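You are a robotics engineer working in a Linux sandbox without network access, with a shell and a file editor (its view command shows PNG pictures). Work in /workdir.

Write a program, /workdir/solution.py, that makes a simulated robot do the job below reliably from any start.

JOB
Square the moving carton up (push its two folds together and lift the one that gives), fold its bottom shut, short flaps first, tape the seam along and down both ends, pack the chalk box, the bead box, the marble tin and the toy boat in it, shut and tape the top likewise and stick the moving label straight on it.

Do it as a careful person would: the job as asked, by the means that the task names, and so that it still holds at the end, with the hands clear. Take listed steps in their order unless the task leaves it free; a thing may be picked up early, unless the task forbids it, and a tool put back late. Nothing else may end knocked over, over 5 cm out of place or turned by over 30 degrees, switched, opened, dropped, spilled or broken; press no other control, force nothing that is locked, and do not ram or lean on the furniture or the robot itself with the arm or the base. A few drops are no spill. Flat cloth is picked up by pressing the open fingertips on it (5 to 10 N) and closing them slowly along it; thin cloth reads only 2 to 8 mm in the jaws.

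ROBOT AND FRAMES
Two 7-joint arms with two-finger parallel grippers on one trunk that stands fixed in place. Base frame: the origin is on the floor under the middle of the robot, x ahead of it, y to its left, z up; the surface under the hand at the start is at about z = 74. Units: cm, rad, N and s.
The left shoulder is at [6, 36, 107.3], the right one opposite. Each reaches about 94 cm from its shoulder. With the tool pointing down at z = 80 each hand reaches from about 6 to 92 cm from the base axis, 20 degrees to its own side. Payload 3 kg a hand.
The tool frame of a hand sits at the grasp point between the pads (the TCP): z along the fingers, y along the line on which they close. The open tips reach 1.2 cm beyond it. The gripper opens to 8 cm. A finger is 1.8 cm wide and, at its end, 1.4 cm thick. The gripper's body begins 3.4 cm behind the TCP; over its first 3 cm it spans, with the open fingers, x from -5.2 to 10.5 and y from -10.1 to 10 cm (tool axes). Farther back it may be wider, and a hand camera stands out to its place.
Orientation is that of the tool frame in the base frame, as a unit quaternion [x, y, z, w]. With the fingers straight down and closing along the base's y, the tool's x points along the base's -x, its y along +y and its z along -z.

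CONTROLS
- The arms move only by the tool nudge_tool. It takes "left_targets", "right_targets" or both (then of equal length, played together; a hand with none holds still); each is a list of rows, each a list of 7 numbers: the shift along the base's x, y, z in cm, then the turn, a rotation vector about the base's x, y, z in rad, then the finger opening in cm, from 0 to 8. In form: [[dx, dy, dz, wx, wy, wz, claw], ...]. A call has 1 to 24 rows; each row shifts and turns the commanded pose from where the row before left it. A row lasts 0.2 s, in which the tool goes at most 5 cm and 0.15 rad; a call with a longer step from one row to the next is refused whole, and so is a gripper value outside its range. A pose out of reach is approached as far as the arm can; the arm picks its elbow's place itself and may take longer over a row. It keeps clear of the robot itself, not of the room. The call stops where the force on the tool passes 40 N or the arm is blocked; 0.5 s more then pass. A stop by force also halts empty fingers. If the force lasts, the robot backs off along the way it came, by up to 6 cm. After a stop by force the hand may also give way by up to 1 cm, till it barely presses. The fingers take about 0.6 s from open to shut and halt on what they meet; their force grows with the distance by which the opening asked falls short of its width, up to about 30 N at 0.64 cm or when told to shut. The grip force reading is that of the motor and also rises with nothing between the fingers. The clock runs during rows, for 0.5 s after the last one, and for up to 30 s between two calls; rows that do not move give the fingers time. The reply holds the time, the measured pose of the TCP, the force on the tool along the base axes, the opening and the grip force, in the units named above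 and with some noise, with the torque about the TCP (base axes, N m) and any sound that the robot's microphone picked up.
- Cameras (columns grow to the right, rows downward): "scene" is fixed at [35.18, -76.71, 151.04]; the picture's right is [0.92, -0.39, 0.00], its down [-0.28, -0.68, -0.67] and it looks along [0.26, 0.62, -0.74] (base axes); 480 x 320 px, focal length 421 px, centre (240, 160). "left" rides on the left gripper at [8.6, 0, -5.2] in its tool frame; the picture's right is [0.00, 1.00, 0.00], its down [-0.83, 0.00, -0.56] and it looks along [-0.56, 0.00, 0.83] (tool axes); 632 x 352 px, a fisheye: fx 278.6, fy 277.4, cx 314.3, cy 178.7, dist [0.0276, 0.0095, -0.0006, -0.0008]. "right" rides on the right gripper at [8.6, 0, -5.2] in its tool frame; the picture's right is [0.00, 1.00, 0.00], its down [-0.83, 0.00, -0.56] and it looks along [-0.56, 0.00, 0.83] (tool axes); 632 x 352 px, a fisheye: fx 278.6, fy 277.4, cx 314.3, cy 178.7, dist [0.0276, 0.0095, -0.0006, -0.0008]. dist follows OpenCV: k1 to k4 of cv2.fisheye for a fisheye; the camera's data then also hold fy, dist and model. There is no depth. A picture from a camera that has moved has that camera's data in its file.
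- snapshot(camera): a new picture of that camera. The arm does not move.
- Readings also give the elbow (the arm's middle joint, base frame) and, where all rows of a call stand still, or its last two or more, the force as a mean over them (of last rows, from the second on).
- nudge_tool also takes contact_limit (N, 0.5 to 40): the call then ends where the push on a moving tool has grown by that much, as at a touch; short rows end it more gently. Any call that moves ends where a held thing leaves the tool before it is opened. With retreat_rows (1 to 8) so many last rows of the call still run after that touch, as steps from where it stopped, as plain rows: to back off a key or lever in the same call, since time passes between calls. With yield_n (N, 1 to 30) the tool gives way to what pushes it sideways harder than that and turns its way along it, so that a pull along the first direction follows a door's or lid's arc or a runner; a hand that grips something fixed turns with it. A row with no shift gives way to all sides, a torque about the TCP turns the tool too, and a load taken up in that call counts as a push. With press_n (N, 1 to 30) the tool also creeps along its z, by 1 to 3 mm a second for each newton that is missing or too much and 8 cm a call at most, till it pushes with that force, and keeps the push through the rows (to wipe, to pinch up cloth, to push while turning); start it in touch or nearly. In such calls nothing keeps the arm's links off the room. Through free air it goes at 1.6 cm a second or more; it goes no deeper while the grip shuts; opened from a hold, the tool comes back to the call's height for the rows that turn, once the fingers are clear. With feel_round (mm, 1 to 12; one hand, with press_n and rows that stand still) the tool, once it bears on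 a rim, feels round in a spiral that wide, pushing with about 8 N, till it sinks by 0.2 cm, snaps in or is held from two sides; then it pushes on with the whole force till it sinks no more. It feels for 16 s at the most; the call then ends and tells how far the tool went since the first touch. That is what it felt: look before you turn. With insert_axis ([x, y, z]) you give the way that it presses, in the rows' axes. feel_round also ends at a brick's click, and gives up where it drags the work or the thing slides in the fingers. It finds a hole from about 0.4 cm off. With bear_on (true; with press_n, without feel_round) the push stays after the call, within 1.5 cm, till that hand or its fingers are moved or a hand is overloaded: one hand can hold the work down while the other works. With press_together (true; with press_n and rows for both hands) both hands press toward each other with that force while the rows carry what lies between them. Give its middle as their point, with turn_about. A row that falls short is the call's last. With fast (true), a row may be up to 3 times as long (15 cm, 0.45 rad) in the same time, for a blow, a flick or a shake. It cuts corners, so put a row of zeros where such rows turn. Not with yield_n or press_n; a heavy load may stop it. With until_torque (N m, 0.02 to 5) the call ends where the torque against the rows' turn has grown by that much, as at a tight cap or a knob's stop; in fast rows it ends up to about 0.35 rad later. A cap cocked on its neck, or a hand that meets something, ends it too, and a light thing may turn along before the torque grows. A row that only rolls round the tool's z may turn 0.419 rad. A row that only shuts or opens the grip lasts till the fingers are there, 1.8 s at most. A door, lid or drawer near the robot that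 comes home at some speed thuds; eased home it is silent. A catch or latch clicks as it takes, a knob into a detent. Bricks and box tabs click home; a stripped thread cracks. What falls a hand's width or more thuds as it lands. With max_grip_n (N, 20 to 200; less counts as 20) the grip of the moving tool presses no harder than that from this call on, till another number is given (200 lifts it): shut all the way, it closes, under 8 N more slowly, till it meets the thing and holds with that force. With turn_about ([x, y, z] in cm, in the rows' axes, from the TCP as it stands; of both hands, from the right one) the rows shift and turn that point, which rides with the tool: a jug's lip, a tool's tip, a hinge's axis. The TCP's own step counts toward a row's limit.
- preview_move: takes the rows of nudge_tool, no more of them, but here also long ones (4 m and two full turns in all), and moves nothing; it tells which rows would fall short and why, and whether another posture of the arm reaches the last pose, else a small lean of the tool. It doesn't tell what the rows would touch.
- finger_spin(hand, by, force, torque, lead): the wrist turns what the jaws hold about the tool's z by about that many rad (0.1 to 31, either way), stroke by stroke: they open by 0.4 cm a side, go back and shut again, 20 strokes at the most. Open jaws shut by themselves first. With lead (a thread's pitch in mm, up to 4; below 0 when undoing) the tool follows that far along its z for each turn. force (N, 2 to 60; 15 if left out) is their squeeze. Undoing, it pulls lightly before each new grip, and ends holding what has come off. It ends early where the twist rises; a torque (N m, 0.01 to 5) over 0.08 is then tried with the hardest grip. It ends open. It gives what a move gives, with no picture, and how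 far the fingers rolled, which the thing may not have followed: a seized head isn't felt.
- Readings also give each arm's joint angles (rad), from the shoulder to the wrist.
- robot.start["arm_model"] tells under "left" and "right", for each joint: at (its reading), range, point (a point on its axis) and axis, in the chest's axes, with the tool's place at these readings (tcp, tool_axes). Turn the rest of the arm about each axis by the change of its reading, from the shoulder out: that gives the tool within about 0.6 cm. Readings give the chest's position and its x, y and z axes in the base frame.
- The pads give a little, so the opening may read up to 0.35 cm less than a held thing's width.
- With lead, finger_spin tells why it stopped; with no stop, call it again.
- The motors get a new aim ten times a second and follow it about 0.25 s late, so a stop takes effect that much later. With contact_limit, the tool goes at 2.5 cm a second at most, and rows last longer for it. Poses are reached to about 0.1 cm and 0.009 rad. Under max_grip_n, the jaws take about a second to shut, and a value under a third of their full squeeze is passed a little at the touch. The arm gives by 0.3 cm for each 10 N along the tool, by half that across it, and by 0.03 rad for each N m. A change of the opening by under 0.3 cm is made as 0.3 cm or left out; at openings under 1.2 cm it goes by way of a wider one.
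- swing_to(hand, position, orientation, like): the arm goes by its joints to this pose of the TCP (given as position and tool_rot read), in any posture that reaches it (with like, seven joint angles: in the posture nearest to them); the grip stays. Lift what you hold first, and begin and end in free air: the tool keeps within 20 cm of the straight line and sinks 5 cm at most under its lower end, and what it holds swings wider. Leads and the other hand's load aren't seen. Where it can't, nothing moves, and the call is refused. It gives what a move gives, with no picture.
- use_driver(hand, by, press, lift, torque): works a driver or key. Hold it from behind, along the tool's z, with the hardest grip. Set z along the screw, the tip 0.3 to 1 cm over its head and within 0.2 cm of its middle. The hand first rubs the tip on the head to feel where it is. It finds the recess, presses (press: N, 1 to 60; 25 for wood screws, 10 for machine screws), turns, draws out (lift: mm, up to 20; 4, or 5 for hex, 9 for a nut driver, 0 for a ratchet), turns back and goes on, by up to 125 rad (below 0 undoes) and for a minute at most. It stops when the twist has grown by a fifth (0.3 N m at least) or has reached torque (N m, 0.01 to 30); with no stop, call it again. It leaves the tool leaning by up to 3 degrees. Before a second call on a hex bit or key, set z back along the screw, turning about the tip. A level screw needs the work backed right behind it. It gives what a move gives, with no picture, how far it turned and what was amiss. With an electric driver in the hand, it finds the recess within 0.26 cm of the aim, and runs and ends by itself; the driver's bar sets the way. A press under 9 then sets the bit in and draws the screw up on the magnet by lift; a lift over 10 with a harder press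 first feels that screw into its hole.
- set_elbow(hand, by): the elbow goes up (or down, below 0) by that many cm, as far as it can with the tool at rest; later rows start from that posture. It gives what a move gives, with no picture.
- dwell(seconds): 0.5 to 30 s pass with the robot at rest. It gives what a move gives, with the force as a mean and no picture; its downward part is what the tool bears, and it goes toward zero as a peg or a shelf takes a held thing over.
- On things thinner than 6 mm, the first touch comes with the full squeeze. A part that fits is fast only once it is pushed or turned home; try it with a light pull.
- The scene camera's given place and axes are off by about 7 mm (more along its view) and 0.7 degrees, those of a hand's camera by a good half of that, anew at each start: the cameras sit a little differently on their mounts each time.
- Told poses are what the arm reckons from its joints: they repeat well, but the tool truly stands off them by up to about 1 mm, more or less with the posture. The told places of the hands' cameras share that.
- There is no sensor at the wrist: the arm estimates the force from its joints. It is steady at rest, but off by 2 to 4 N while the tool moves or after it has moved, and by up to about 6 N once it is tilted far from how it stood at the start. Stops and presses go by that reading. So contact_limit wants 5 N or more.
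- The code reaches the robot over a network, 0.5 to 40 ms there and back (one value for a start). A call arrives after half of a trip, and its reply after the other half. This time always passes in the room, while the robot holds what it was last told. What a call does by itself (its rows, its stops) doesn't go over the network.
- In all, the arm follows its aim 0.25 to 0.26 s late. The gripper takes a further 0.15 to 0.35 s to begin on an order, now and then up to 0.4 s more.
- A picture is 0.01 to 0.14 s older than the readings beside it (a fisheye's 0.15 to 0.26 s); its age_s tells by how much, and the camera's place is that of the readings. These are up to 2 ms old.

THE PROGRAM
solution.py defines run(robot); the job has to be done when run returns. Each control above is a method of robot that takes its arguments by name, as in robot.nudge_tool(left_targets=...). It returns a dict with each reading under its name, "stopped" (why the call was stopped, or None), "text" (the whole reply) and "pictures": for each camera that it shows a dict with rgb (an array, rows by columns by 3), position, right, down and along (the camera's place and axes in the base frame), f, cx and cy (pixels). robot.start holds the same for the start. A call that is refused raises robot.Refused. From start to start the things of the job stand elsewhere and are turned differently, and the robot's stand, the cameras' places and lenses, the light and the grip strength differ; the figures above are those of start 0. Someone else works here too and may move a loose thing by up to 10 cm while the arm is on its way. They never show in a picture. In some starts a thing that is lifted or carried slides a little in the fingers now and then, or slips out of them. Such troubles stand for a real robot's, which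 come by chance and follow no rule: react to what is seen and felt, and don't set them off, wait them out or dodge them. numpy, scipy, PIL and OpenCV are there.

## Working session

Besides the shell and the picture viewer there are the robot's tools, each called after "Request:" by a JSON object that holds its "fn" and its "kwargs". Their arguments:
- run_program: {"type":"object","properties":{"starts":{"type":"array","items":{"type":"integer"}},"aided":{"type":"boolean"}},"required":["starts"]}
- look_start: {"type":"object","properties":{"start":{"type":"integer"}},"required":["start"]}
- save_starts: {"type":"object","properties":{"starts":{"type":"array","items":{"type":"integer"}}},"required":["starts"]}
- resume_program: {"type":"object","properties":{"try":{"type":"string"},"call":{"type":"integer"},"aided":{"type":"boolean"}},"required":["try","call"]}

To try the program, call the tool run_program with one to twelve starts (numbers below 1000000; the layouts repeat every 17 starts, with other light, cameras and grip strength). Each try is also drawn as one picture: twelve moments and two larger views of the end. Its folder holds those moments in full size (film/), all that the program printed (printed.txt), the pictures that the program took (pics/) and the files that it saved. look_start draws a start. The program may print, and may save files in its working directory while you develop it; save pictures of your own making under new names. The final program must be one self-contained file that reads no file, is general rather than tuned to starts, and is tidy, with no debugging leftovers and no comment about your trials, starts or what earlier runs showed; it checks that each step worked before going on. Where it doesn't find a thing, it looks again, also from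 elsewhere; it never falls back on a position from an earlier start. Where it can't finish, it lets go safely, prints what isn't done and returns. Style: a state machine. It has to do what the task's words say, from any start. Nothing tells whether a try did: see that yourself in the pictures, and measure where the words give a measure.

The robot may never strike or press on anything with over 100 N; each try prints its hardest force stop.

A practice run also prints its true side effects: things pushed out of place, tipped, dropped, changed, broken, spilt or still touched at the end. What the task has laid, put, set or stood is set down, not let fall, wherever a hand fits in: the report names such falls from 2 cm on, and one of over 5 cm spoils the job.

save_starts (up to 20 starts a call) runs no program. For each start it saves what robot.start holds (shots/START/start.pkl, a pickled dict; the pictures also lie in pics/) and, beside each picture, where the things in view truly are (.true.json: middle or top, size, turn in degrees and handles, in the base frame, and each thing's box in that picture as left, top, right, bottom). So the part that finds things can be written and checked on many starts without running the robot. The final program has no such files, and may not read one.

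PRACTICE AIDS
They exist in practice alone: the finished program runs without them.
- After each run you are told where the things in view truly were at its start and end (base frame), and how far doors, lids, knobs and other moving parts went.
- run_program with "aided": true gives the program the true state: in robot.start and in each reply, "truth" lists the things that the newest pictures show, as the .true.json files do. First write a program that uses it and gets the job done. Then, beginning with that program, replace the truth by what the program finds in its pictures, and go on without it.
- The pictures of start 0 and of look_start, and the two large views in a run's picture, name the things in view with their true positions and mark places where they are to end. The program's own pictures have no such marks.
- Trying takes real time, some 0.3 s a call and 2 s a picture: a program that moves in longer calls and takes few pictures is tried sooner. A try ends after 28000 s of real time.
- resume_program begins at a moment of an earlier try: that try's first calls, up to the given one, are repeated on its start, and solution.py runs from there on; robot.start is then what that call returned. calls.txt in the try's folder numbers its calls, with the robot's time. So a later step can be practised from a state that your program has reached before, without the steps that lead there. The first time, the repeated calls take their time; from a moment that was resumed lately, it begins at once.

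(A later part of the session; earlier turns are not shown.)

```bash
cd /workdir; sed -n 420,740p src/p_job.py
```

```text
        self.free = arms.force(LEFT)
        arms.move({LEFT: [self.straddling(3, -1.5), self.straddling(1)]}, step=1)
        arms.move({LEFT: [self.straddling(-0.4)]}, step=0.3)
        arms.move({RIGHT: [raised(arms.aim[RIGHT], 3 * UP), raised(arms.aim[RIGHT], 12 * UP - 6 * self.box.a)]},
                  strict=False)
        if not self.see_box([RIGHT], [(-24, 90), (90,)] * 2, leeway=3) or min(self.flaps) < 60:
            raise Trouble("the flaps are not held shut")
        return "take_gun"

    def take_gun(self):
        arms, eyes = self.arms, self.eyes
        if arms.load:
            return "return_gun"

        def grip(place, height=0.0):
            return (*compose(place.pose(eyes.gun_height(place) + height), GUN_GRIP), 7)

        gun = self.gun or Place(eyes.boards["brown"].x - 5, eyes.boards["brown"].y + 5, 0)
        if arms.lost is not None:
            gun = Place(*arms.lost[:2], gun.yaw)
        arms.enter({RIGHT: [grip(gun, 24), grip(gun)]})
        gun = eyes.gun(gun, 26)
        arms.enter({RIGHT: [grip(gun, 24), grip(gun)]})
        posture = arms.joints(RIGHT)
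        arms.move({RIGHT: [withdrawn(grip(gun), 9)]})
        gun = eyes.gun(gun, 20)
        arms.move({RIGHT: [withdrawn(grip(gun), 9), withdrawn(grip(gun), 5)]})
        arms.move({RIGHT: [grip(gun)]}, step=0.5, contact_limit=12)
        eyes.confirm("tape gun", [RIGHT], partial(level, GUN, eyes.gun_height(gun)), "red", gun.values)
        arms.grip({RIGHT: 0}, hold=3)
        if not 1.6 < arms.opening(RIGHT) < 2.8:
            raise Trouble("the tape gun's handle is not between the fingers")
        self.gun = gun if arms.lost is None else self.gun
        arms.load, arms.lost, self.held = RIGHT, None, inverse(GUN_GRIP)
        arms.move({RIGHT: [grip(gun, height)[:2] for height in (1, 4)]}, step=3)
        arms.glide(RIGHT, [grip(gun, height)[:2] for height in (13, 24)], posture)
        self.held = eyes.gun_in_hand()
        return "return_gun" if self.taped else "aim_gun"

    def rolling(self, a, z, tilt):
        """The right hand's pose with the roller over the seam at a height, the gun's handle tilted forward."""
        box = self.box
        axes = turn(box.b, tilt) @ np.column_stack([-UP, -box.a, box.b])
        return compose((box(a, 0, self.rim + CARD + z) - axes @ ROLLER, axes), inverse(self.held))

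    def seam_postures(self):
        """The right arm's postures before the first wall and where the roller comes down on the top."""
        lead, rest = (dense([self.rolling(*stage) for stage in stages], 2.5, 0.1) for stages in (
            [*BEFORE_WALL, *((-12.3, *stage) for stage in UP_WALL), *OVER_EDGE],
            [*((a, 1, tilt) for a, tilt in ALONG_SEAM), *ROUND_EDGE, (12.3, -TAB, 77), (12.4, -TAB, 30)]))
        path = joint_path(RIGHT, lead + rest)
        if path is None:
            raise Trouble("the right arm cannot follow the seam")
        return path[0], path[len(lead) - 1]

    def aim_gun(self):
        """Any stop of the right hand on its way to the gun has made the left one give way, so that bears down anew."""
        self.arms.feel(LEFT, -UP, 6, 0.75, [self.free])
        self.arms.route(RIGHT, self.seam_postures()[0], max(92, TABLE + self.rim + 4.3), GUN_POINTS)
        self.held = self.eyes.gun_in_hand()
        self.arms.move({RIGHT: [self.rolling(*stage) for stage in BEFORE_WALL[1:]]}, step=3, hold=3)
        return "tape"

    def tape(self):
        """One strip up the first end, along the seam and down the other end, while the left hand holds the carton.

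        Once the tape has stuck there is no way back, so a move that ends early does not end the strip.
        """
        arms, box, posture, self.taped = self.arms, self.box, self.seam_postures()[1], True

        def roll(stages, step=2.0):
            arms.move({RIGHT: [self.rolling(*stage) for stage in stages]}, step, 0.08, 2, False)

        def pressing(b, height):
            return touching(box(6, b, self.rim + CARD + height), leaning(-box.b, 28), vec(0.9, 0, 1.2), 6)

        a = BEFORE_WALL[-1][0] + arms.feel(RIGHT, box.a, 5.2, 2.25) + 0.15
        roll([(a, *stage) for stage in UP_WALL], 0.6)
        arms.glide(RIGHT, [self.rolling(*stage) for stage in OVER_EDGE], posture)
        z = 2 - arms.feel(RIGHT, -UP, 8.5, 2)
        roll([(a, z, tilt) for a, tilt in ALONG_SEAM[:2]], 1)
        arms.move({LEFT: [self.straddling(4), raised(self.straddling(4), 4 * box.a - 5 * box.b), raised(pressing(-11, 3), 2 * box.a)]})
        roll([(a, z, tilt) for a, tilt in ALONG_SEAM[2:]], 1)
        roll(ROUND_EDGE)
        arms.move({LEFT: [pressing(-6.7, 2), pressing(-6.7, 1)]}, strict=False)
        free = [arms.force(LEFT)]
        arms.move({LEFT: [pressing(-6.7, -0.6)]}, step=0.3, hold=2, strict=False)
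        arms.feel(LEFT, -UP, 7, 0.5, free)
        a, free = ROUND_EDGE[-1][0], [arms.force(RIGHT)]
        for most, z in ((2, -2.4), (0.75, -3.4), (0.5, -TAB)):
            a -= arms.feel(RIGHT, -box.a, 4, most, free)
            roll([(a, z, 77)], 0.6)
        roll([(a + 0.4, -TAB, tilt) for tilt in (60, 45, 35, 28)])
        roll([(a + 4, -TAB, 28)], 1.5)
        arms.move({LEFT: [pressing(-8, 4), raised(pressing(-20, 10), 14 * box.a)],
                   RIGHT: [self.rolling(a + 4, z, 28) for z in (-TAB, 8)]}, strict=False)
        arms.move({RIGHT: [self.rolling(0, 9, 10)]}, strict=False)
        return "return_gun"

    def return_gun(self):
        arms = self.arms

        def above(height):
            return compose(self.gun.pose(self.eyes.gun_height(self.gun) + height), inverse(self.held))

        arms.enter({RIGHT: [above(22), above(0)]}, TABLE + self.rim + 4, GUN_POINTS)
        posture = arms.joints(RIGHT)
        with suppress(Trouble):
            self.held = self.eyes.gun_in_hand()
        arms.move({RIGHT: [above(3)]}, step=3)
        arms.move({RIGHT: [above(0.05)]}, step=0.4, strict=False, contact_limit=12)
        arms.load = None
        arms.grip({RIGHT: 7})
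        arms.move({RIGHT: [withdrawn(arms.aim[RIGHT], 6)]})
        arms.glide(RIGHT, [above(15), above(24)], posture)
        gun = self.eyes.gun(self.gun, 20)
        if not gun.near(self.gun, 3, 15):
            arms.lost = gun()
            raise Trouble("the tape gun is not back in its place")
        return "check_seam" if self.taped else "take_gun"

    def check_seam(self):
        """A strip that falls short gets another one over it, twice at most."""
        self.see_box(HANDS, [(42, 90), (90,)] * 2)
        bare = self.eyes.untaped(self.box, self.rim + CARD)
        if not bare:
            self.done(BOTTOM if self.bottom_up else TOP)
        else:
            print("No tape is seen on the carton's " + " and ".join(bare))
            if min(self.flaps) < 60:
                return "check_open"
            if self.visits["tape"] < 3:
                return "hold_shut"
            self.visits.clear()
        return "turn_over" if self.bottom_up else "take_label"

    def turn_over(self):
        """Rolls the carton over in the air."""
        aloft = Place(self.work.x + 6, self.work.y, 90)
        self.clamp(10.6, 0)
        for stage in ((self.box, 15.6, 0), (aloft, 21, 0), (aloft, 21, 180)):
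            self.carry(*stage)
        self.bottom_up, self.flaps, self.taped = False, np.zeros(4), False
        return "set_down"

    def spread(self):
        """Bends two opposite flaps outward, so that the hand fits in; going together, they keep the carton still."""
        arms, long = self.arms, max(self.flaps[::2]) > -40
        flap = {LEFT: 2, RIGHT: 0} if long else {LEFT: 3, RIGHT: 1}

        def at(angle, height=0.0):
            return {hand: spreading(*self.crease(flap[hand], 7 * long, height), angle,
                                    np.interp(angle, [0, 90, 130], [5.6, 5, 4.2]), np.interp(angle, [0, 90], [22, 10]))
                    for hand in HANDS}

        first, last = -18 - np.clip(max(self.flaps[list(flap.values())]), 0, 40), 76 if self.bottom_up else 125
        bend, leave = [at(angle) for angle in steps(first, last, 9)], [at(last - 35), at(last - 70), at(last - 85, 9)]
        arms.enter(together([at(first, 9), *bend, *leave]))
        arms.move(together([at(first, 4)]), step=3)
        self.confirm_box(HANDS)
        arms.move(together(bend), step=1.3, hold=1)
        arms.move(together(leave), step=2.5)
        self.flaps[list(flap.values())] = -24 if self.bottom_up else -65
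        return "check_open"

    def in_slot(self, toy, height=0.0):
        a, b, z, roll, lean = toy.slot
        return self.box(a, b, z + height), turn(self.box.b, -roll) @ leaning(-self.box.b, -lean)

    def holds(self, toy):
        return abs(self.arms.opening(LEFT) + 0.15 - toy.size[1]) < 0.5

    def take_toy(self):
        arms, eyes, toy = self.arms, self.eyes, self.toys[0]
        around = eyes.boards["yellow"] if arms.lost is None or self.visits["take_toy"] > 4 else Place(*arms.lost[:2], 0)
        arms.enter({RIGHT: [(self.box(-27, 0, 27), leaning(-self.box.a, 12), 0)],
                    LEFT: [(around(0, 0, 32) - 2 * Y, leaning(Y, -26), 8)]})
        place = eyes.toy(toy, around, 30)

        def over(height, way):
            return (way(0, 0, eyes.floor(way) + toy.grip + height), leaning(way.a, -toy.slot[4]),
                    min(8, toy.size[1] + 2))

        def plan(way):
            return [over(12, way), over(0, way), over(19, way), self.in_slot(toy, 17), self.in_slot(toy)]

        oblong = toy.size[0] > toy.size[1]
        ways = [place.moved(yaw=yaw) for yaw in (0, 180)] if oblong else [Place(place.x, place.y, yaw) for yaw in (45, 90, 135)]
        way = max(ways, key=lambda way: min(0.4, best_ease(LEFT, plan(way))) - abs(wrap(way.yaw - 45)) / 1000)
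        arms.enter({LEFT: plan(way)}, 88)
        place = eyes.toy(toy, place, 16)
        way = place.facing(way.yaw, 180 if oblong else 1)
        arms.move({LEFT: [over(9, way), over(4.5, way)]}, step=3)
        arms.move({LEFT: [over(0, way)]}, step=0.5, contact_limit=12)
        eyes.confirm_toy(toy, place)
        arms.grip({LEFT: 0}, hold=2)
        if not self.holds(toy):
            raise Trouble("the %s is not between the fingers" % toy.name)
        arms.load, arms.lost, self.toy_place = LEFT, None, over(0, way)[:2]
        arms.move({LEFT: [raised(self.toy_place, height * UP) for height in (2, 19)]}, step=3)
        return "pack_toy"

    def pack_toy(self):
        arms, toy = self.arms, self.toys[0]
        arms.enter({LEFT: [self.in_slot(toy, 17), self.in_slot(toy)]}, 90)
        self.box, self.shear, self.flaps = self.eyes.box(HANDS, False, [(*self.box.values, self.shear, *self.flaps)])
        arms.move({LEFT: [self.in_slot(toy, 12), self.in_slot(toy, 8)]}, step=2.5)
        self.confirm_box([RIGHT])
        if arms.move({LEFT: [self.in_slot(toy, 2)]}, step=0.5, strict=False, contact_limit=10):
            arms.move({LEFT: [self.in_slot(toy)]}, step=0.15, strict=False, contact_limit=6)
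        if self.box.local(arms.pose(LEFT)[0])[2] > self.rim - 2:
            raise Trouble("the %s does not go into the carton" % toy.name)
        arms.load = None
        arms.grip({LEFT: toy.size[1] + 0.7}, hold=2)
        arms.move({LEFT: [self.in_slot(toy, 4), self.in_slot(toy, 17)]}, step=2)
        return "check_toy"

    def check_toy(self):
        arms, toy = self.arms, self.toys[0]
        if arms.load and self.holds(toy):
            return "pack_toy"
        arms.load = None
        arms.enter({LEFT: [(self.box(0, 0, 21), leaning(-self.box.b, -22), 8)]})
        if self.eyes.packed(toy, self.box):
            self.done(PACKING + self.toys.pop(0).name)
            arms.lost = None
        return "take_toy" if self.toys else "check_open"

    def nipping(self, place, a, z, pitch, opening=0.0):
        """The right hand's pose with one finger over and one under the label, their tips at a place."""
        return (*compose((place(a, 0, z), turn(UP, place.yaw) @ turn(Y, pitch)), inverse(self.held)), opening)

    def take_label(self):
        """Nips the end that stands out from the feeder, and peels the label off."""
        arms, brown, self.held = self.arms, self.eyes.boards["brown"], inverse(LABEL_GRIP)
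        if arms.load:
            return "stick_label"
        guess = Place(brown.x + 7, brown.y - 8, 0)
        arms.enter({RIGHT: [(guess(-8, 0, FEEDER + 9), leaning(X, -35), 4)]})
        label = self.eyes.label(RIGHT, guess, FEEDER)
        near = [self.nipping(label, NIP - back, FEEDER + z, 46, 4) for back, z in ((7, 7), (4, 0.8), (0, 0.8))]
        peel = [self.nipping(label, NIP + 0.45 * s, FEEDER + 0.8 + 0.83 * s, 46 + s) for s in (2, 6, 11, 16)]
        arms.enter({RIGHT: near + peel}, TABLE + FEEDER + 4)
        arms.move({RIGHT: near[1:2]}, step=1.5)
        self.eyes.confirm("label", [RIGHT], partial(level, LABEL, FEEDER), "label", label.values)
        arms.move({RIGHT: near[2:]}, step=1.5, hold=1)
        arms.grip({RIGHT: 0}, hold=2)
        arms.load = RIGHT
        arms.move({RIGHT: peel + [raised(peel[-1], 6 * UP)]}, step=0.6)
        return "stick_label"

    def dabbing(self, spot, a, height, lean=0.0, opening=3.6):
        return touching(spot(a, 0, self.rim + CARD + height), leaning(spot.a, lean), vec(0.9 * (lean > 0), 0, 1.2), opening)

    def stick_label(self):
        """Lays the free end on a long flap; the left hand holds it there while the right one slides out."""
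        arms, top = self.arms, self.rim + CARD
        self.see_box([LEFT])
        spot = self.box.moved(b=3.4)

        def laying(slope, height=0.0, back=0.0, opening=0):
            length = np.interp(slope, [10, 50], [9.45, 9.55])
            return self.nipping(spot, 5.7 - length * cos(slope) - back, top + length * sin(slope) + height,
                                np.interp(slope, [10, 50], [47, 41]), opening)

        arms.enter({LEFT: [self.dabbing(spot, 12, 11, 20), self.dabbing(spot, 4, 0, 33)],
                    RIGHT: [laying(50, 9), laying(50), laying(11), laying(11, 8, 8)]}, TABLE + top + 14)
        arms.move({RIGHT: [laying(50, 3)]}, step=3, hold=3)
        try:
            self.held = self.eyes.label_in_hand()
        except Trouble:
            arms.load = arms.load if self.visits["stick_label"] < 3 else None
            raise
        self.confirm_box([LEFT])
        arms.move({RIGHT: [laying(50, 1.5), *map(laying, steps(50, 12, 8))]}, step=0.6)
        arms.move({LEFT: [self.dabbing(spot, 6, 3, 33), self.dabbing(spot, 4, 1, 33)]}, step=2)
        arms.move({LEFT: [self.dabbing(spot, 4, -0.3, 33)]}, step=0.25, hold=2)
        arms.load = None
        arms.grip({RIGHT: 1.3}, hold=2)
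        arms.move({RIGHT: [laying(12, 0, 3.5, 1.3), laying(12, 2, 5.5, 1.3)]}, step=0.4, strict=False)
        arms.move({RIGHT: [laying(12, 14, 12, 1.3)], LEFT: [self.dabbing(spot, 4, 3, 33)]}, step=2, strict=False)
        return "press_label"

    def press_label(self):
        self.see_box(HANDS)
        arms, spot = self.arms, self.box.moved(b=3.4)
        arms.enter({LEFT: [self.dabbing(spot, a, height) for a, height in ((4.7, 12), (4.7, 0), (-4.7, 0))],
                    RIGHT: [raised(self.over_box(RIGHT), -14 * spot.a)]})
        arms.move({LEFT: [self.dabbing(spot, 4.7, 2)]})
        for a in np.linspace(4.7, -4.7, 7):
            arms.move({LEFT: [self.dabbing(spot, a, height) for height in (1, 0.6, 0.3, 0, -0.3, -0.3, -0.3, -0.3, 1)]})
        arms.move({LEFT: [self.dabbing(spot, -4, 8)]})
        return "check_label"

    def check_label(self):
        if not self.see_box(HANDS):
            return "press_label"
        if not self.eyes.label(LEFT, self.box, self.rim + CARD).near(self.box.moved(b=3.4), 3, 7):
            print("The label does not lie straight on the top")
            return "give_up"
        self.done(LABELLING)
        return "give_up" if self.todo else None

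    def give_up(self):
        """Sets down what is carried, lifts the hands clear and tells what is left."""
        arms = self.arms
        with suppress(Trouble, arms.robot.Refused):
            if arms.load == RIGHT and arms.opening(RIGHT) > 1:
                self.return_gun()
            elif arms.load == LEFT:
                arms.enter({LEFT: [raised(self.toy_place, 19 * UP), self.toy_place]})
                arms.move({LEFT: [self.toy_place]}, step=0.5, strict=False, contact_limit=8)
                arms.load = None
        self.draw_back(HANDS)
        print("Not done: " + ", ".join(self.todo))
        return None
```

```bash
cd /workdir; cat src/a_geom.py src/c_arms.py
```

```text
"""Squares up a moving carton, tapes its bottom, packs four toys, tapes its top and labels it.

Lengths are in cm and angles in degrees, joint angles in rad. A pose is a pair (position, rotation matrix).
"""
from collections import Counter, namedtuple
from contextlib import suppress
from functools import partial, reduce

import cv2
import numpy as np
from scipy.optimize import least_squares
from scipy.sparse import coo_matrix
from scipy.sparse.csgraph import dijkstra
from scipy.spatial import cKDTree
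from scipy.spatial.transform import Rotation

LEFT, RIGHT = "left", "right"
HANDS = (LEFT, RIGHT)
SIDE, OTHER = {LEFT: 1, RIGHT: -1}, {LEFT: RIGHT, RIGHT: LEFT}
X, Y, UP = np.eye(3)
TABLE = 74.0
WALL, FLAP, CARD = 10.1, 7.6, 0.35      # the carton is 22 by 15 inside
RIM = {True: 17.7, False: 10.35}        # height of its upper creases, bottom up or not
PINCH = 8.0                             # where a long flap is held, from its middle
BOARD = 1.1
FINGER_ROOM = 3.0


class Trouble(Exception):
    """A step did not work."""


# ---------------------------------------------------------------- geometry

def vec(*values):
    return np.array(values, float)


def unit(v):
    return np.asarray(v, float) / np.linalg.norm(v)


def sin(degrees):
    return np.sin(np.radians(degrees))


def cos(degrees):
    return np.cos(np.radians(degrees))


def steps(first, last, size):
    return np.linspace(first, last, int(abs(last - first) / size) + 2)


def heading(degrees):
    return vec(cos(degrees), sin(degrees), 0)


def bearing(v):
    return np.degrees(np.arctan2(v[1], v[0]))


def wrap(degrees, period=360):
    return (degrees + period / 2) % period - period / 2


def turn(axis, degrees):
    return Rotation.from_rotvec(unit(axis) * np.radians(degrees)).as_matrix()


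def tool(fingers, camera):
    """Orientation of a hand whose fingers point one way and whose camera stands out the other way."""
    z = unit(fingers)
    x = unit(camera - z * np.dot(camera, z))
    return np.column_stack([x, np.cross(z, x), z])


def leaning(camera, degrees=0.0):
    """Fingers down, camera toward a level direction, the wrist leaning toward the camera's side."""
    return tool(-UP * cos(degrees) - camera * sin(degrees), camera)


class Place:
    """A level frame: a along its heading, b to the left of that, z above the table."""

    def __init__(self, x, y, yaw):
        self.x, self.y, self.yaw = float(x), float(y), float(yaw)
        self.values = self.x, self.y, self.yaw
        self.a, self.b = heading(yaw), heading(yaw + 90)

    def __call__(self, a=0.0, b=0.0, z=0.0):
        return vec(self.x, self.y, TABLE + z) + a * self.a + b * self.b

    def local(self, point):
        d = point - self()
        return np.stack([d @ self.a, d @ self.b, d[..., 2]], -1)

    def pose(self, z=0.0):
        return self(0, 0, z), turn(UP, self.yaw)

    def moved(self, a=0.0, b=0.0, yaw=0.0):
        return Place(*self(a, b)[:2], self.yaw + yaw)

    def near(self, other, distance, angle):
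        return np.hypot(self.x - other.x, self.y - other.y) < distance and abs(wrap(self.yaw - other.yaw)) < angle

    def facing(self, yaw, period=180):
        """The same place with the one of its equivalent headings that is nearest to yaw."""
        return Place(self.x, self.y, yaw + wrap(self.yaw - yaw, period))


def compose(outer, inner):
    return outer[0] + outer[1] @ inner[0], outer[1] @ inner[1]


def inverse(pose):
    return -pose[1].T @ pose[0], pose[1].T


def raised(pose, shift):
    return (pose[0] + shift, *pose[1:])


def withdrawn(pose, distance):
    return raised(pose, -distance * pose[1][:, 2])


def leg(first, second):
    """The shift and the rotation vector from one pose to another."""
    return np.r_[second[0] - first[0], Rotation.from_matrix(second[1] @ first[1].T).as_rotvec()]


def advanced(pose, by):
    return pose[0] + by[:3], Rotation.from_rotvec(by[3:6]).as_matrix() @ pose[1]


def pieces(by, step, angle):
    return max(1, int(np.ceil(max(np.linalg.norm(by[:3]) / step, np.linalg.norm(by[3:]) / angle) - 1e-6)))


def dense(poses, step, angle):
    out = [poses[0][:2]]
    for first, second in zip(poses, poses[1:]):
        by = leg(first, second)
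        n = pieces(by, step, angle)
        out += [advanced(first, by * i / n) for i in range(1, n + 1)]
    return out


# ---------------------------------------------------------------- moving the arms

class Arms:
    """Keeps the commanded poses and the newest readings, and turns lists of poses into rows."""

    def __init__(self, robot):
        self.robot = robot
        self.readings = dict(robot.start)
        self.load = self.lost = None        # the hand that carries something, and where something last slipped out
        self.aim = {hand: self.pose(hand) for hand in HANDS}
        self.claw = {hand: float(np.clip(self.opening(hand), 0, 8)) for hand in HANDS}

    def call(self, name, **arguments):
        reply = getattr(self.robot, name)(**arguments)
        self.readings.update(reply)
        if "left the tool" in str(reply.get("stopped")):
            self.aim = {hand: self.pose(hand) for hand in HANDS}
            self.load, self.lost = None, self.load and self.aim[self.load][0]
            raise Trouble("what was held has slipped out")
        return reply

    def pose(self, hand):
        return (np.array(self.readings[hand + "_position"], float),
                Rotation.from_quat(self.readings[hand + "_tool_rot"]).as_matrix())

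    def force(self, hand):
        return np.array(self.readings[hand + "_force"], float)

    def opening(self, hand):
        return float(self.readings[hand + "_opening"])

    def joints(self, hand):
        return np.array(self.readings[hand + "_joint angles"], float)

    def rows(self, ways, step, angle):
        """Rows for ways, each a list of (position, orientation[, opening]); their n-th poses are reached together."""
        out = {hand: [] for hand in ways}
        at = {hand: (*self.aim[hand], self.claw[hand]) for hand in ways}
        for i in range(max(map(len, ways.values()))):
            goal = {hand: (*way[i], at[hand][2])[:3] if i < len(way) else at[hand] for hand, way in ways.items()}
            legs = {hand: leg(at[hand], goal[hand]) for hand in ways}
            n = max(pieces(by, step, angle) for by in legs.values())
            for hand, by in legs.items():
                out[hand] += [[*map(float, by / n), float(goal[hand][2])]] * n
            at = goal
        return out

    def move(self, ways, step=4.8, angle=0.145, hold=0, strict=True, **options):
        """Plays the ways. Returns whether they ran to their end; if strict, anything else is trouble."""
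        rows = self.rows(ways, step, angle)
        rows = {hand: r + [[0.0] * 6 + r[-1][6:]] * hold for hand, r in rows.items()}
        for first in range(0, len(next(iter(rows.values()))), 24):
            part = {hand: r[first:first + 24] for hand, r in rows.items()}
            reply = self.call("nudge_tool", **{hand + "_targets": r for hand, r in part.items()}, **options)
            short = bool(reply["stopped"]) or "out of reach" in reply["text"]
            for hand, r in part.items():
                self.claw[hand] = r[-1][6]
                self.aim[hand] = self.pose(hand) if short else reduce(advanced, r, self.aim[hand])
            if short:
                if strict:
                    raise Trouble("a move ended early (%s)" % (reply["stopped"] or "out of reach"))
                return False
        return True

    def grip(self, openings, **options):
        return self.move({hand: [(*self.aim[hand], c)] for hand, c in openings.items()}, **options)

    def swing(self, hand, pose, like):
        """Goes to a pose by the joints. Returns False if the arm finds no way there."""
        try:
            reply = self.call("swing_to", hand=hand, position=list(map(float, pose[0])), like=list(map(float, like)),
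                              orientation=list(map(float, Rotation.from_matrix(pose[1]).as_quat())))
        except self.robot.Refused:
            return False
        self.aim[hand] = self.pose(hand)
        if reply["stopped"]:
            raise Trouble("the %s arm was stopped on its way" % hand)
        return True

    def route(self, hand, goal, floor, load=None):
        """Swings to a posture, by way of another one where that keeps the arm over the floor and off the other."""
        other = body_points(OTHER[hand], self.joints(OTHER[hand]))

        def cost(now, vias, wary):
            share = np.linspace(0, 1, 12)[:, None, None]
            points = body_points(hand, np.concatenate([now + share * (vias - now), vias + share * (goal - vias)]), load)
            apart = np.linalg.norm(points[..., None, :] - other, axis=-1).min(-1)
            room = np.stack([points[..., 2] - floor, apart - 16 - wary,
                             np.hypot(points[..., 0], points[..., 1]) - 22 - 2 * wary], -1)
            lack = np.maximum(0, np.minimum(0, np.minimum(room[0], room[-1])) - room).max((0, 2, 3))
            travel = np.linalg.norm(np.diff(points[:, :, 0], axis=0), axis=-1).sum(0)
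            return 4 * lack + np.linalg.norm(vias - now, axis=1) + np.linalg.norm(goal - vias, axis=1) + 0.03 * travel

        for attempt in range(6):
            now, dice = self.joints(hand), np.random.default_rng(attempt)
            via = middle = (now + goal) / 2
            for spread in (1.5, 0.8, 0.4):
                vias = via + dice.normal(size=(400, 7)) * np.linspace(0.1 * attempt, spread, 400)[:, None]
                vias = np.clip(vias, JOINT_LOW + 0.1, JOINT_HIGH - 0.1)
                via = vias[np.argmin(cost(now, vias, attempt))]
            direct = not attempt and np.ptp(cost(now, np.array([via, middle]), 0)) < 0.7
            way = stops(now, goal) if direct else stops(now, via) + stops(via, goal)
            if all(self.swing(hand, mirrored(hand, forward(q)[:2]), q) for q in way):
                return
            eased = np.clip(self.joints(hand), JOINT_LOW + 0.3, JOINT_HIGH - 0.3)
            self.move({hand: [(self.aim[hand][0] + UP, mirrored(hand, forward(eased)[:2])[1])]}, strict=False)
        raise Trouble("the %s arm finds no way" % hand)

    def reaches(self, hand, poses):
        """Whether the joints let the arm follow some poses from here when it picks its elbow's place itself."""
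        poses = [self.aim[hand], *(poses[round(i)] for i in np.linspace(0, len(poses) - 1, min(len(poses), 24)))]
        rows = [[*map(float, leg(first, second)), self.claw[hand]] for first, second in zip(poses, poses[1:])]
        try:
            text = self.call("preview_move", **{hand + "_targets": rows})["text"]
        except self.robot.Refused:
            return True
        return "at its end" not in text and "stretched" not in text

    def openings(self, hand, poses):
        """A few unlike postures from which to follow some poses, the best first. None stands for a plain move."""
        now, choices = self.joints(hand), postures(hand, poses[0])
        if not len(choices):
            raise Trouble("a place is out of the %s arm's reach" % hand)
        room, found = follow(hand, choices, poses)[0], []
        if follow(hand, now[None], [self.aim[hand], *poses])[0][0] >= min(0.15, room.max() - 0.05):
            found = [None] * self.reaches(hand, poses)
        score = np.minimum(room, 0.4) - 0.03 * np.abs(choices - now).sum(1)
        for i in np.argsort(-score):
            if room[i] > min(0.05, room.max() - 0.1) and all(q is None or np.linalg.norm(q - choices[i]) > 0.9 for q in found):
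                found.append(choices[i])
        return found[:3]

    def enter(self, plans, floor=98.0, load=None):
        """Takes each hand through free air to the first of its poses, in a posture that can follow the others."""
        def plainly(hands):
            if self.move({hand: plans[hand][:1] for hand in hands}, strict=False):
                return True
            if self.readings["stopped"]:
                raise Trouble("something is in the way of the arms")
            return False

        def parted(poses):
            room = max(0, 40 - np.linalg.norm(poses[LEFT][0] - poses[RIGHT][0])) / 2
            return {hand: raised(poses[hand], room * vec(0, SIDE[hand], 0.2)) for hand in HANDS}

        for hand in plans:      # early stops leave the reckoned aim a little off the robot's own, which shows in free air
            self.aim[hand] = advanced(self.aim[hand], leg(self.aim[hand], self.pose(hand)) / 2)
        goals = {hand: self.openings(hand, poses) for hand, poses in plans.items()}
        if all(found[0] is None for found in goals.values()) and plainly(plans):
            return
        firsts = {hand: poses[:1] for hand, poses in plans.items()}
        if len(plans) > 1 and not self.load:
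            self.move({hand: [pose] for hand, pose in parted(self.aim).items()}, strict=False)
            plans = {hand: [pose, *plans[hand]] for hand, pose in parted({h: plans[h][0] for h in HANDS}).items()}
        for hand, poses in plans.items():
            for goal in self.openings(hand, poses):
                if goal is not None:
                    self.route(hand, goal, floor, load)
                if plainly([hand]) and (goal is None or len(poses) == 1 or self.reaches(hand, poses[1:])):
                    break
            if np.linalg.norm(self.pose(hand)[0] - poses[0][0]) > 1:
                raise Trouble("the %s arm does not get to its place" % hand)
        self.move(firsts)

    def glide(self, hand, poses, last):
        """Swings through poses while the posture changes evenly into the one given for the last of them."""
        first = self.joints(hand)
        for i, pose in enumerate(poses, 1):
            choices = postures(hand, pose, 400)
            apart = np.linalg.norm(choices - first - (last - first) * i / len(poses), axis=1)
            if not len(choices) or not self.swing(hand, pose, choices[np.argmin(apart)]):
                self.move({hand: [pose]}, step=2, angle=0.08)

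    def feel(self, hand, direction, force, most, free=None):
        """Goes on in short steps till the hand presses with a force, or something gives. Returns how far it went.

        The list free holds, and gathers, readings of the force without a touch.
        """
        free, gone, push = free or [self.force(hand)], 0.0, 0.0
        while gone < most:
            before, push = push, (np.median(free, 0) - self.force(hand)) @ direction
            if push > force or 0.75 * force < push < before + 0.3:
                break
            if push < force / 2:
                free.append(self.force(hand))
            self.move({hand: [raised(self.aim[hand], 0.25 * direction)]}, hold=2, strict=False)
            gone += 0.25
        return gone

    def picture(self, camera):
        return self.call("snapshot", camera=camera)["pictures"][camera]
```

```bash
cd /workdir; python3 dev/mk.py; python3 dev/names.py solution.py; python3 -c "import ast;ast.parse(open('solution.py').read())"; cat src/z_dev.py | head -80; cat dev/main.py; tail -20 solution.py; cat dev/final.py
```

```text
undefined set()
no attr {'__dict__'}
unused {'json', 'sys', 'row', 'time', 'run'}
# ---- dev only
import pickle, json, time, traceback
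np.set_printoptions(precision=1, suppress=True, linewidth=220)
_log=open('log.txt','w')
def log(*a): _log.write(' '.join(str(x) for x in a)+'\n'); _log.flush()
TRUTH={}; NCALL=[0]; QUIET=[False]
def _f(v): return '['+' '.join('%.1f'%x for x in v)+']'
_call=Arms.call
def _logged(self,name,**kw):
    try: rep=_call(self,name,**kw)
    except Exception as e: log('REFUSED',name,e); raise
    NCALL[0]+=1
    if name=='snapshot':
        for t in rep.get('truth') or []: TRUTH[t['name']]=dict(t,n=NCALL[0])
        return rep
    if name=='preview_move':
        if 'short' in rep['text']: log('#%d preview'%NCALL[0],rep['text'][:220])
        return rep
    hs=[h for h in HANDS if h+'_targets' in kw or kw.get('hand')==h]
    ex=[l for l in rep['text'].split('\n') if not l.startswith(('t:','left_','right_','chest','left joints','right joints','stops so far'))]
    if not QUIET[0] or ex and not ex[0].startswith('heard'):
        log('#%d %.0fs%s'%(NCALL[0],rep['t'],' sw' if name=='swing_to' else ''),*['%s%s F%s o%.1f q%s'%(h[0].upper(),_f(self.pose(h)[0]),_f(self.force(h)),self.opening(h),'['+' '.join('%.2f'%x for x in self.joints(h))+']') for h in hs],' | '.join(ex)[:200])
    return rep
Arms.call=_logged
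import sys
def _pic(self,cam,_o=Arms.picture):
    pic=_o(self,cam); tr=self.readings.get('truth'); name='%03d_%s_%s'%(NCALL[0],STATE[0],cam[0])
    pickle.dump({'pic':pic,'truth':tr,'state':{k:v for k,v in self.readings.items() if k.startswith(('left','right','t'))and k!='truth'}},open(name+'.pkl','wb')); cv2.imwrite(name+'.png',pic['rgb'][:,:,::-1]); return pic
Arms.picture=_pic; STATE=['']
def tell(*keys):
    for n,t in TRUTH.items():
        if any(k in n for k in keys) and t['n']>=NCALL[0]-1: log('   T',n,{k:v for k,v in t.items() if k in('centre','top','yaw','tilt','now','handles')})
def angles():
    c=TRUTH.get('moving carton'); i=TRUTH.get('moving carton inside'); new=lambda t:t and t['n']>=NCALL[0]-1
    log('   A',' '.join('%s=%.0f'%(''.join(w[0] for w in n.split()[2:]),t['now']) for n,t in sorted(TRUTH.items()) if 'now' in t and new(t) and abs(t['now'])>1.5), new(c) and (c['centre'],c['yaw'],c['tilt']), new(i) and i['top'])
def _settle(fits,*a,_o=settle,**k):
    r=_o(fits,*a,**k); log('   fit',*['%s %.2f'%(_f(f.values),f.agreement) for f in fits]); return r
settle=_settle
def _wrapeyes(name):
    o=getattr(Eyes,name)
    def w(self,*a,**k):
        try: return o(self,*a,**k)
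        finally: angles()
    setattr(Eyes,name,w)
for _n in ('calibrate','lying','box','confirm'): _wrapeyes(_n)
def _gih(self,_o=Eyes.gun_in_hand):
    r=_o(self); t=TRUTH.get('red tape gun')
    if t and t['n']>=NCALL[0]-1:
        g=compose(self.arms.pose(RIGHT),r); log('   gun err centre',_f(g[0]+g[1]@vec(5,1.67,0)-t['centre']),'handle',_f(g[0]+g[1]@vec(-4.4,0,0)-t['handles'][0]))
    return r
Eyes.gun_in_hand=_gih
def _gun(self,*a,_o=Eyes.gun):
    r=_o(self,*a); log('   gun centre',_f(r(5,1.67)),'%.1f'%r.yaw); tell('gun'); return r
Eyes.gun=_gun
def _toy(self,toy,*a,_o=Eyes.toy):
    r=_o(self,toy,*a); log('   toy',r and _f(r.values)); tell(toy.name); return r
Eyes.toy=_toy
def _pack(self,_o=Job.pack_toy):
    try: return _o(self)
    finally: tell('chalk','bead','tin','boat'); angles()
Job.pack_toy=_pack
def _look(self,*a,_o=Eyes.look):
    r=_o(self,*a)
    if 'label' in STATE[0]: tell('moving label')
    return r
Eyes.look=_look

def print(*a,_p=print): _p(*a); log('!!',*a)

def _conf(self,what,*a,_o=Eyes.confirm):
    log('   confirm',what,_f(a[3]))
    try: return _o(self,what,*a)
    finally:
        if 'carton' not in what: tell(what)
Eyes.confirm=_conf

def _conft(self,toy,*a,_o=Eyes.confirm_toy):
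    try: return _o(self,toy,*a)
    finally: tell(toy.name)
Eyes.confirm_toy=_conft

RENAME={'find_toy':'take_toy'}
def run(robot):
    import base64
    job=Job(robot); state='survey'
    for t in robot.start.get('truth') or []: TRUTH[t['name']]=dict(t,n=0)
    if CHECK:
        ck=pickle.loads(base64.b64decode(CHECK)); state=ck['state']; NCALL[0]=ck['n']; TRUTH.update(ck['truth'])
        un=lambda v:Place(*v[1:]) if isinstance(v,tuple) and len(v)==4 and isinstance(v[0],str) and v[0]=='Place' else {k:un(x) for k,x in v.items()} if isinstance(v,dict) else v
        job.__dict__.update(un(ck['job'])); job.visits=Counter(job.visits); job.arms.load,job.arms.lost=ck.get('load',(None,None)); job.toys=[t for t in TOYS if t.name in ck.get('toys',[t.name])]; state=RENAME.get(state,state); job.arms.aim,job.arms.claw=ck['aim'],ck['claw']; [job.eyes.cameras[h].__dict__.update(ck['cams'][h]) for h in HANDS]; job.eyes.__dict__.update(un(ck['eyes']))
    else: pickle.dump(robot.start,open('start.pkl','wb'))
    pk=lambda v:('Place',v.x,v.y,v.yaw) if isinstance(v,Place) else {k:pk(x) for k,x in v.items() if k not in('arms','eyes','toys')} if isinstance(v,dict) else v
    while state:
        STATE[0]=state; log('==',state,NCALL[0],'%.0fs'%job.arms.readings['t'])
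        pickle.dump(dict(toys=[t.name for t in job.toys],state=state,n=NCALL[0],truth=TRUTH,job=pk(job.__dict__),cams={h:c.__dict__ for h,c in job.eyes.cameras.items()},eyes=pk({k:v for k,v in job.eyes.__dict__.items() if k not in('cameras','first','fits','newest')}),aim=job.arms.aim,load=(job.arms.load,job.arms.lost),claw=job.arms.claw),open('ck_%03d_%s.pkl'%(NCALL[0],state),'wb'))
        if state==STOP or not hasattr(job,state): break
        try: state=job.step(state) if hasattr(job,'step') else getattr(job,state)()
        except Exception: log(traceback.format_exc()[-900:]); break
RENAME={'find_toy':'take_toy'}
def run(robot):
    import base64
    job=Job(robot); state='survey'
    for t in robot.start.get('truth') or []: TRUTH[t['name']]=dict(t,n=0)
    if CHECK:
        ck=pickle.loads(base64.b64decode(CHECK)); state=ck['state']; NCALL[0]=ck['n']; TRUTH.update(ck['truth'])
        un=lambda v:Place(*v[1:]) if isinstance(v,tuple) and len(v)==4 and isinstance(v[0],str) and v[0]=='Place' else {k:un(x) for k,x in v.items()} if isinstance(v,dict) else v
        job.__dict__.update(un(ck['job'])); job.visits=Counter(job.visits); job.arms.load,job.arms.lost=ck.get('load',(None,None)); job.toys=[t for t in TOYS if t.name in ck.get('toys',[t.name])]; state=RENAME.get(state,state); job.arms.aim,job.arms.claw=ck['aim'],ck['claw']; [job.eyes.cameras[h].__dict__.update(ck['cams'][h]) for h in HANDS]; job.eyes.__dict__.update(un(ck['eyes']))
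    else: pickle.dump(robot.start,open('start.pkl','wb'))
    pk=lambda v:('Place',v.x,v.y,v.yaw) if isinstance(v,Place) else {k:pk(x) for k,x in v.items() if k not in('arms','eyes','toys')} if isinstance(v,dict) else v
    while state:
        STATE[0]=state; log('==',state,NCALL[0],'%.0fs'%job.arms.readings['t'])
        pickle.dump(dict(toys=[t.name for t in job.toys],state=state,n=NCALL[0],truth=TRUTH,job=pk(job.__dict__),cams={h:c.__dict__ for h,c in job.eyes.cameras.items()},eyes=pk({k:v for k,v in job.eyes.__dict__.items() if k not in('cameras','first','fits','newest')}),aim=job.arms.aim,load=(job.arms.load,job.arms.lost),claw=job.arms.claw),open('ck_%03d_%s.pkl'%(NCALL[0],state),'wb'))
        if state==STOP or not hasattr(job,state): break
        try: state=job.step(state) if hasattr(job,'step') else getattr(job,state)()
        except Exception: log(traceback.format_exc()[-900:]); break

STOP=None
CHECK=''
#!/usr/bin/env python3
import glob,os,py_compile
os.chdir('/workdir')
src=''.join(open(f).read() for f in sorted(glob.glob('src/[a-y]_*.py')))
open('solution.py','w').write(src+'''

def run(robot):
    job, state = Job(robot), "survey"
    while state:
        state = job.step(state)
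'''); py_compile.compile('solution.py',doraise=True)
```

Request:
{"fn": "run_program", "kwargs": {"starts": [327,328,329,330,332,334,337,339,340,341,342,343], "aided": true}}

```text
start 327: the program ran to its end; ended at 710 s after 546 calls; force stops 0; side effects: none; picture: runs/082_start327/film.png
truly, at the start (base frame, cm): moving carton middle [56.8, 9.7, 74.2], turned -86.0 degrees; chalk box middle [46.0, 53.0, 76.4], turned -101.0 degrees; moving carton inside top [52.3, 9.4, 81.8], turned -86.0 degrees; bead box middle [51.9, 31.0, 76.8], turned -101.0 degrees; marble tin middle [52.8, 41.2, 76.8], turned 172.0 degrees; toy boat middle [43.7, 37.6, 77.0], turned -102.0 degrees; moving label middle [66.0, -41.4, 82.6], turned -87.0 degrees; small yellow play board middle [54.4, 42.3, 74.5], turned 172.0 degrees; moving carton back bottom flap middle [49.1, -5.9, 75.1], turned to 0.0 degrees (shut 90.0, open 0.0); moving carton front bottom flap middle [47.9, 9.0, 74.2], turned to 0.0 degrees (shut 90.0, open 0.0); moving carton back wall middle [57.9, -5.2, 75.1], turned to 178.0 degrees (shut 90.0, open 0.0); moving carton left bottom flap middle [48.1, 12.6, 74.8], turned to 0.0 degrees (shut 90.0, open 0.0); moving carton left wall middle [56.5, 13.2, 74.8], turned to 2.0 degrees (shut 90.0, open 0.0); red tape gun middle [58.0, -25.5, 78.0], turned 3.0 degrees; moving carton back top flap middle [66.8, -4.6, 75.1], turned to 0.0 degrees (shut 90.0, open 0.0); moving carton front top flap middle [65.7, 10.4, 74.2], turned to 0.0 degrees (shut 90.0, open 0.0)
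truly, at the end (base frame, cm): moving carton middle [64.2, 2.9, 79.2], turned -53.0 degrees; moving label middle [55.7, -4.3, 84.5], turned 37.0 degrees; moving carton right top flap middle [62.6, -7.9, 83.9], turned to 89.9 degrees (shut 90.0, open 0.0); moving carton left top flap middle [53.9, 4.0, 83.9], turned to 89.9 degrees (shut 90.0, open 0.0); moving carton back top flap middle [55.4, -4.5, 84.3], turned to 90.1 degrees (shut 90.0, open 0.0); moving carton front top flap middle [61.2, 0.6, 84.3], turned to 90.2 degrees (shut 90.0, open 0.0); moving carton right wall middle [65.0, -10.9, 79.2], turned to 87.6 degrees (shut 90.0, open 0.0); moving carton left wall middle [51.5, 7.0, 79.2], turned to 87.6 degrees (shut 90.0, open 0.0); moving carton back wall middle [52.3, -6.8, 79.2], turned to 92.4 degrees (shut 90.0, open 0.0); red tape gun middle [57.9, -25.5, 78.0], turned 3.0 degrees; small brown play board middle [58.8, -34.0, 74.5], turned -87.0 degrees; label feeder middle [68.8, -41.2, 78.8], turned -87.0 degrees; moving carton leaflet middle [95.7, 3.6, 87.3], turned -88.0 degrees
truly, parts that move: moving carton back bottom flap turns from 90 (shut) to 0 (open) degrees: 0 at the start, -27.4 to 90.3 on the way, 90 at the end; moving carton front bottom flap turns from 90 (shut) to 0 (open) degrees: 0 at the start, -28.1 to 90.3 on the way, 90 at the end; moving carton back wall turns from 90 (shut) to 0 (open) degrees: 178 at the start, 75.1 to 178 on the way, 92.4 at the end; moving carton left bottom flap turns from 90 (shut) to 0 (open) degrees: 0 at the start, -1 to 96.9 on the way, 89.7 at the end; moving carton left wall turns from 90 (shut) to 0 (open) degrees: 2 at the start, 2 to 104.9 on the way, 87.6 at the end; moving carton back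 top flap turns from 90 (shut) to 0 (open) degrees: 0 at the start, -126 to 90.3 on the way, 90.1 at the end; moving carton front top flap turns from 90 (shut) to 0 (open) degrees: 0 at the start, -123.5 to 90.3 on the way, 90.2 at the end; moving carton left top flap turns from 90 (shut) to 0 (open) degrees: 0 at the start, -122.5 to 100.9 on the way, 89.9 at the end

start 328: the program ran to its end; ended at 722 s after 553 calls; force stops 0; side effects: none; picture: runs/082_start328/film.png
truly, at the start (base frame, cm): moving carton middle [53.4, -5.2, 74.2], turned -92.0 degrees; chalk box middle [66.4, 39.9, 76.4], turned 172.0 degrees; moving carton inside top [48.9, -5.1, 81.8], turned -92.0 degrees; bead box middle [44.7, 33.2, 76.8], turned 172.0 degrees; marble tin middle [54.9, 32.6, 76.8], turned 85.0 degrees; toy boat middle [50.9, 41.6, 77.0], turned 171.0 degrees; moving label middle [63.4, -58.9, 82.6], turned -91.0 degrees; small yellow play board middle [56.1, 31.1, 74.5], turned 85.0 degrees; moving carton back wall middle [52.9, -20.2, 75.1], turned to 178.0 degrees (shut 90.0, open 0.0); moving carton back top flap middle [61.8, -20.5, 75.1], turned to 0.0 degrees (shut 90.0, open 0.0); moving carton back bottom flap middle [44.1, -19.9, 75.1], turned to 0.0 degrees (shut 90.0, open 0.0); moving carton front top flap middle [62.2, -5.5, 74.2], turned to 0.0 degrees (shut 90.0, open 0.0); moving carton left wall middle [53.5, -1.7, 74.8], turned to 2.0 degrees (shut 90.0, open 0.0); moving carton left top flap middle [62.0, -1.9, 74.8], turned to 0.0 degrees (shut 90.0, open 0.0); moving carton front bottom flap middle [44.5, -5.0, 74.2], turned to 0.0 degrees (shut 90.0, open 0.0); moving carton left bottom flap middle [45.0,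 -1.5, 74.8], turned to 0.0 degrees (shut 90.0, open 0.0)
truly, at the end (base frame, cm): moving carton middle [64.5, -5.0, 79.2], turned -59.0 degrees; moving label middle [55.2, -11.1, 84.5], turned 31.0 degrees; moving carton right top flap middle [61.7, -15.6, 83.9], turned to 89.9 degrees (shut 90.0, open 0.0); moving carton left top flap middle [54.3, -2.9, 83.9], turned to 89.9 degrees (shut 90.0, open 0.0); moving carton back top flap middle [54.9, -11.5, 84.3], turned to 90.0 degrees (shut 90.0, open 0.0); moving carton front top flap middle [61.2, -7.0, 84.3], turned to 90.2 degrees (shut 90.0, open 0.0); moving carton left wall middle [52.2, 0.3, 79.2], turned to 87.7 degrees (shut 90.0, open 0.0); moving carton right wall middle [63.8, -18.8, 79.2], turned to 87.7 degrees (shut 90.0, open 0.0); moving carton back wall middle [51.6, -13.4, 79.2], turned to 92.3 degrees (shut 90.0, open 0.0); red tape gun middle [56.9, -42.7, 78.0], turned 0.0 degrees; moving carton leaflet middle [97.2, -5.1, 87.3], turned -78.0 degrees; small yellow play board middle [56.1, 31.1, 74.5], turned 85.0 degrees
truly, parts that move: moving carton back wall turns from 90 (shut) to 0 (open) degrees: 178 at the start, 82.6 to 178 on the way, 92.3 at the end; moving carton back top flap turns from 90 (shut) to 0 (open) degrees: 0 at the start, -127.5 to 90.2 on the way, 90 at the end; moving carton back bottom flap turns from 90 (shut) to 0 (open) degrees: 0 at the start, -27.5 to 90.1 on the way, 90 at the end; moving carton front top flap turns from 90 (shut) to 0 (open) degrees: 0 at the start, -122.6 to 90.3 on the way, 90.2 at the end; moving carton left wall turns from 90 (shut) to 0 (open) degrees: 2 at the start, 2 to 97.4 on the way, 87.7 at the end; moving carton left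 top flap turns from 90 (shut) to 0 (open) degrees: 0 at the start, -123 to 93.5 on the way, 89.9 at the end; moving carton front bottom flap turns from 90 (shut) to 0 (open) degrees: 0 at the start, -28.7 to 90 on the way, 90 at the end; moving carton left bottom flap turns from 90 (shut) to 0 (open) degrees: 0 at the start, -0.6 to 95.6 on the way, 89.7 at the end

start 329: the program ran to its end; ended at 729 s after 549 calls; force stops 0; side effects: none; picture: runs/082_start329/film.png
truly, at the start (base frame, cm): moving carton middle [63.3, 2.5, 74.2], turned -69.0 degrees; chalk box middle [57.5, 22.3, 76.4], turned -3.0 degrees; moving carton inside top [59.1, 0.9, 81.8], turned -69.0 degrees; bead box middle [78.5, 31.0, 76.8], turned -3.0 degrees; marble tin middle [68.3, 30.6, 76.8], turned -90.0 degrees; toy boat middle [73.1, 22.0, 77.0], turned -4.0 degrees; moving label middle [74.2, -50.3, 82.6], turned -92.0 degrees; red tape gun middle [67.6, -33.7, 78.0], turned -2.0 degrees; moving carton back bottom flap middle [60.5, -14.7, 75.1], turned to 0.0 degrees (shut 90.0, open 0.0); small yellow play board middle [67.0, 32.0, 74.5], turned -90.0 degrees; moving carton back wall middle [68.7, -11.5, 75.1], turned to 178.0 degrees (shut 90.0, open 0.0); small brown play board middle [67.5, -42.3, 74.5], turned -92.0 degrees; moving carton back top flap middle [77.0, -8.3, 75.1], turned to 0.0 degrees (shut 90.0, open 0.0); label feeder middle [76.8, -50.4, 78.8], turned -92.0 degrees; moving carton front bottom flap middle [55.0, -0.7, 74.2], turned to 0.0 degrees (shut 90.0, open 0.0); moving carton left top flap middle [69.9, 8.8, 74.8], turned to 0.0 degrees (shut 90.0, open 0.0)
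truly, at the end (base frame, cm): moving carton middle [64.2, -3.7, 79.2], turned -58.0 degrees; moving label middle [55.1, -10.1, 84.5], turned 33.0 degrees; moving carton right top flap middle [61.7, -14.4, 83.9], turned to 89.8 degrees (shut 90.0, open 0.0); moving carton left top flap middle [54.0, -1.8, 83.9], turned to 89.8 degrees (shut 90.0, open 0.0); moving carton front top flap middle [61.0, -5.8, 84.3], turned to 90.1 degrees (shut 90.0, open 0.0); moving carton back top flap middle [54.8, -10.4, 84.3], turned to 90.1 degrees (shut 90.0, open 0.0); moving carton right wall middle [63.9, -17.5, 79.2], turned to 87.6 degrees (shut 90.0, open 0.0); moving carton left wall middle [51.8, 1.4, 79.2], turned to 87.6 degrees (shut 90.0, open 0.0); moving carton back wall middle [51.5, -12.4, 79.2], turned to 92.4 degrees (shut 90.0, open 0.0); red tape gun middle [67.4, -33.5, 78.0], turned -2.0 degrees; small brown play board middle [67.6, -42.3, 74.5], turned -92.0 degrees; label feeder middle [77.0, -50.4, 78.8], turned -92.0 degrees
truly, parts that move: moving carton back bottom flap turns from 90 (shut) to 0 (open) degrees: 0 at the start, -27.7 to 90.3 on the way, 90 at the end; moving carton back wall turns from 90 (shut) to 0 (open) degrees: 178 at the start, 79.1 to 178 on the way, 92.4 at the end; moving carton back top flap turns from 90 (shut) to 0 (open) degrees: 0 at the start, -126.7 to 90.3 on the way, 90.1 at the end; moving carton front bottom flap turns from 90 (shut) to 0 (open) degrees: 0 at the start, -27.4 to 90.2 on the way, 90 at the end; moving carton left top flap turns from 90 (shut) to 0 (open) degrees: 0 at the start, -122 to 93 on the way, 89.8 at the end; moving carton left wall turns from 90 (shut) to 0 (open) degrees: 2 at the start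, 2 to 100.9 on the way, 87.6 at the end; moving carton left bottom flap turns from 90 (shut) to 0 (open) degrees: 0 at the start, -0.1 to 96 on the way, 89.7 at the end; moving carton front top flap turns from 90 (shut) to 0 (open) degrees: 0 at the start, -122.8 to 90.3 on the way, 90.1 at the end

start 330: the program ran to its end; ended at 739 s after 566 calls; force stops 0; side effects: none; picture: runs/082_start330/film.png
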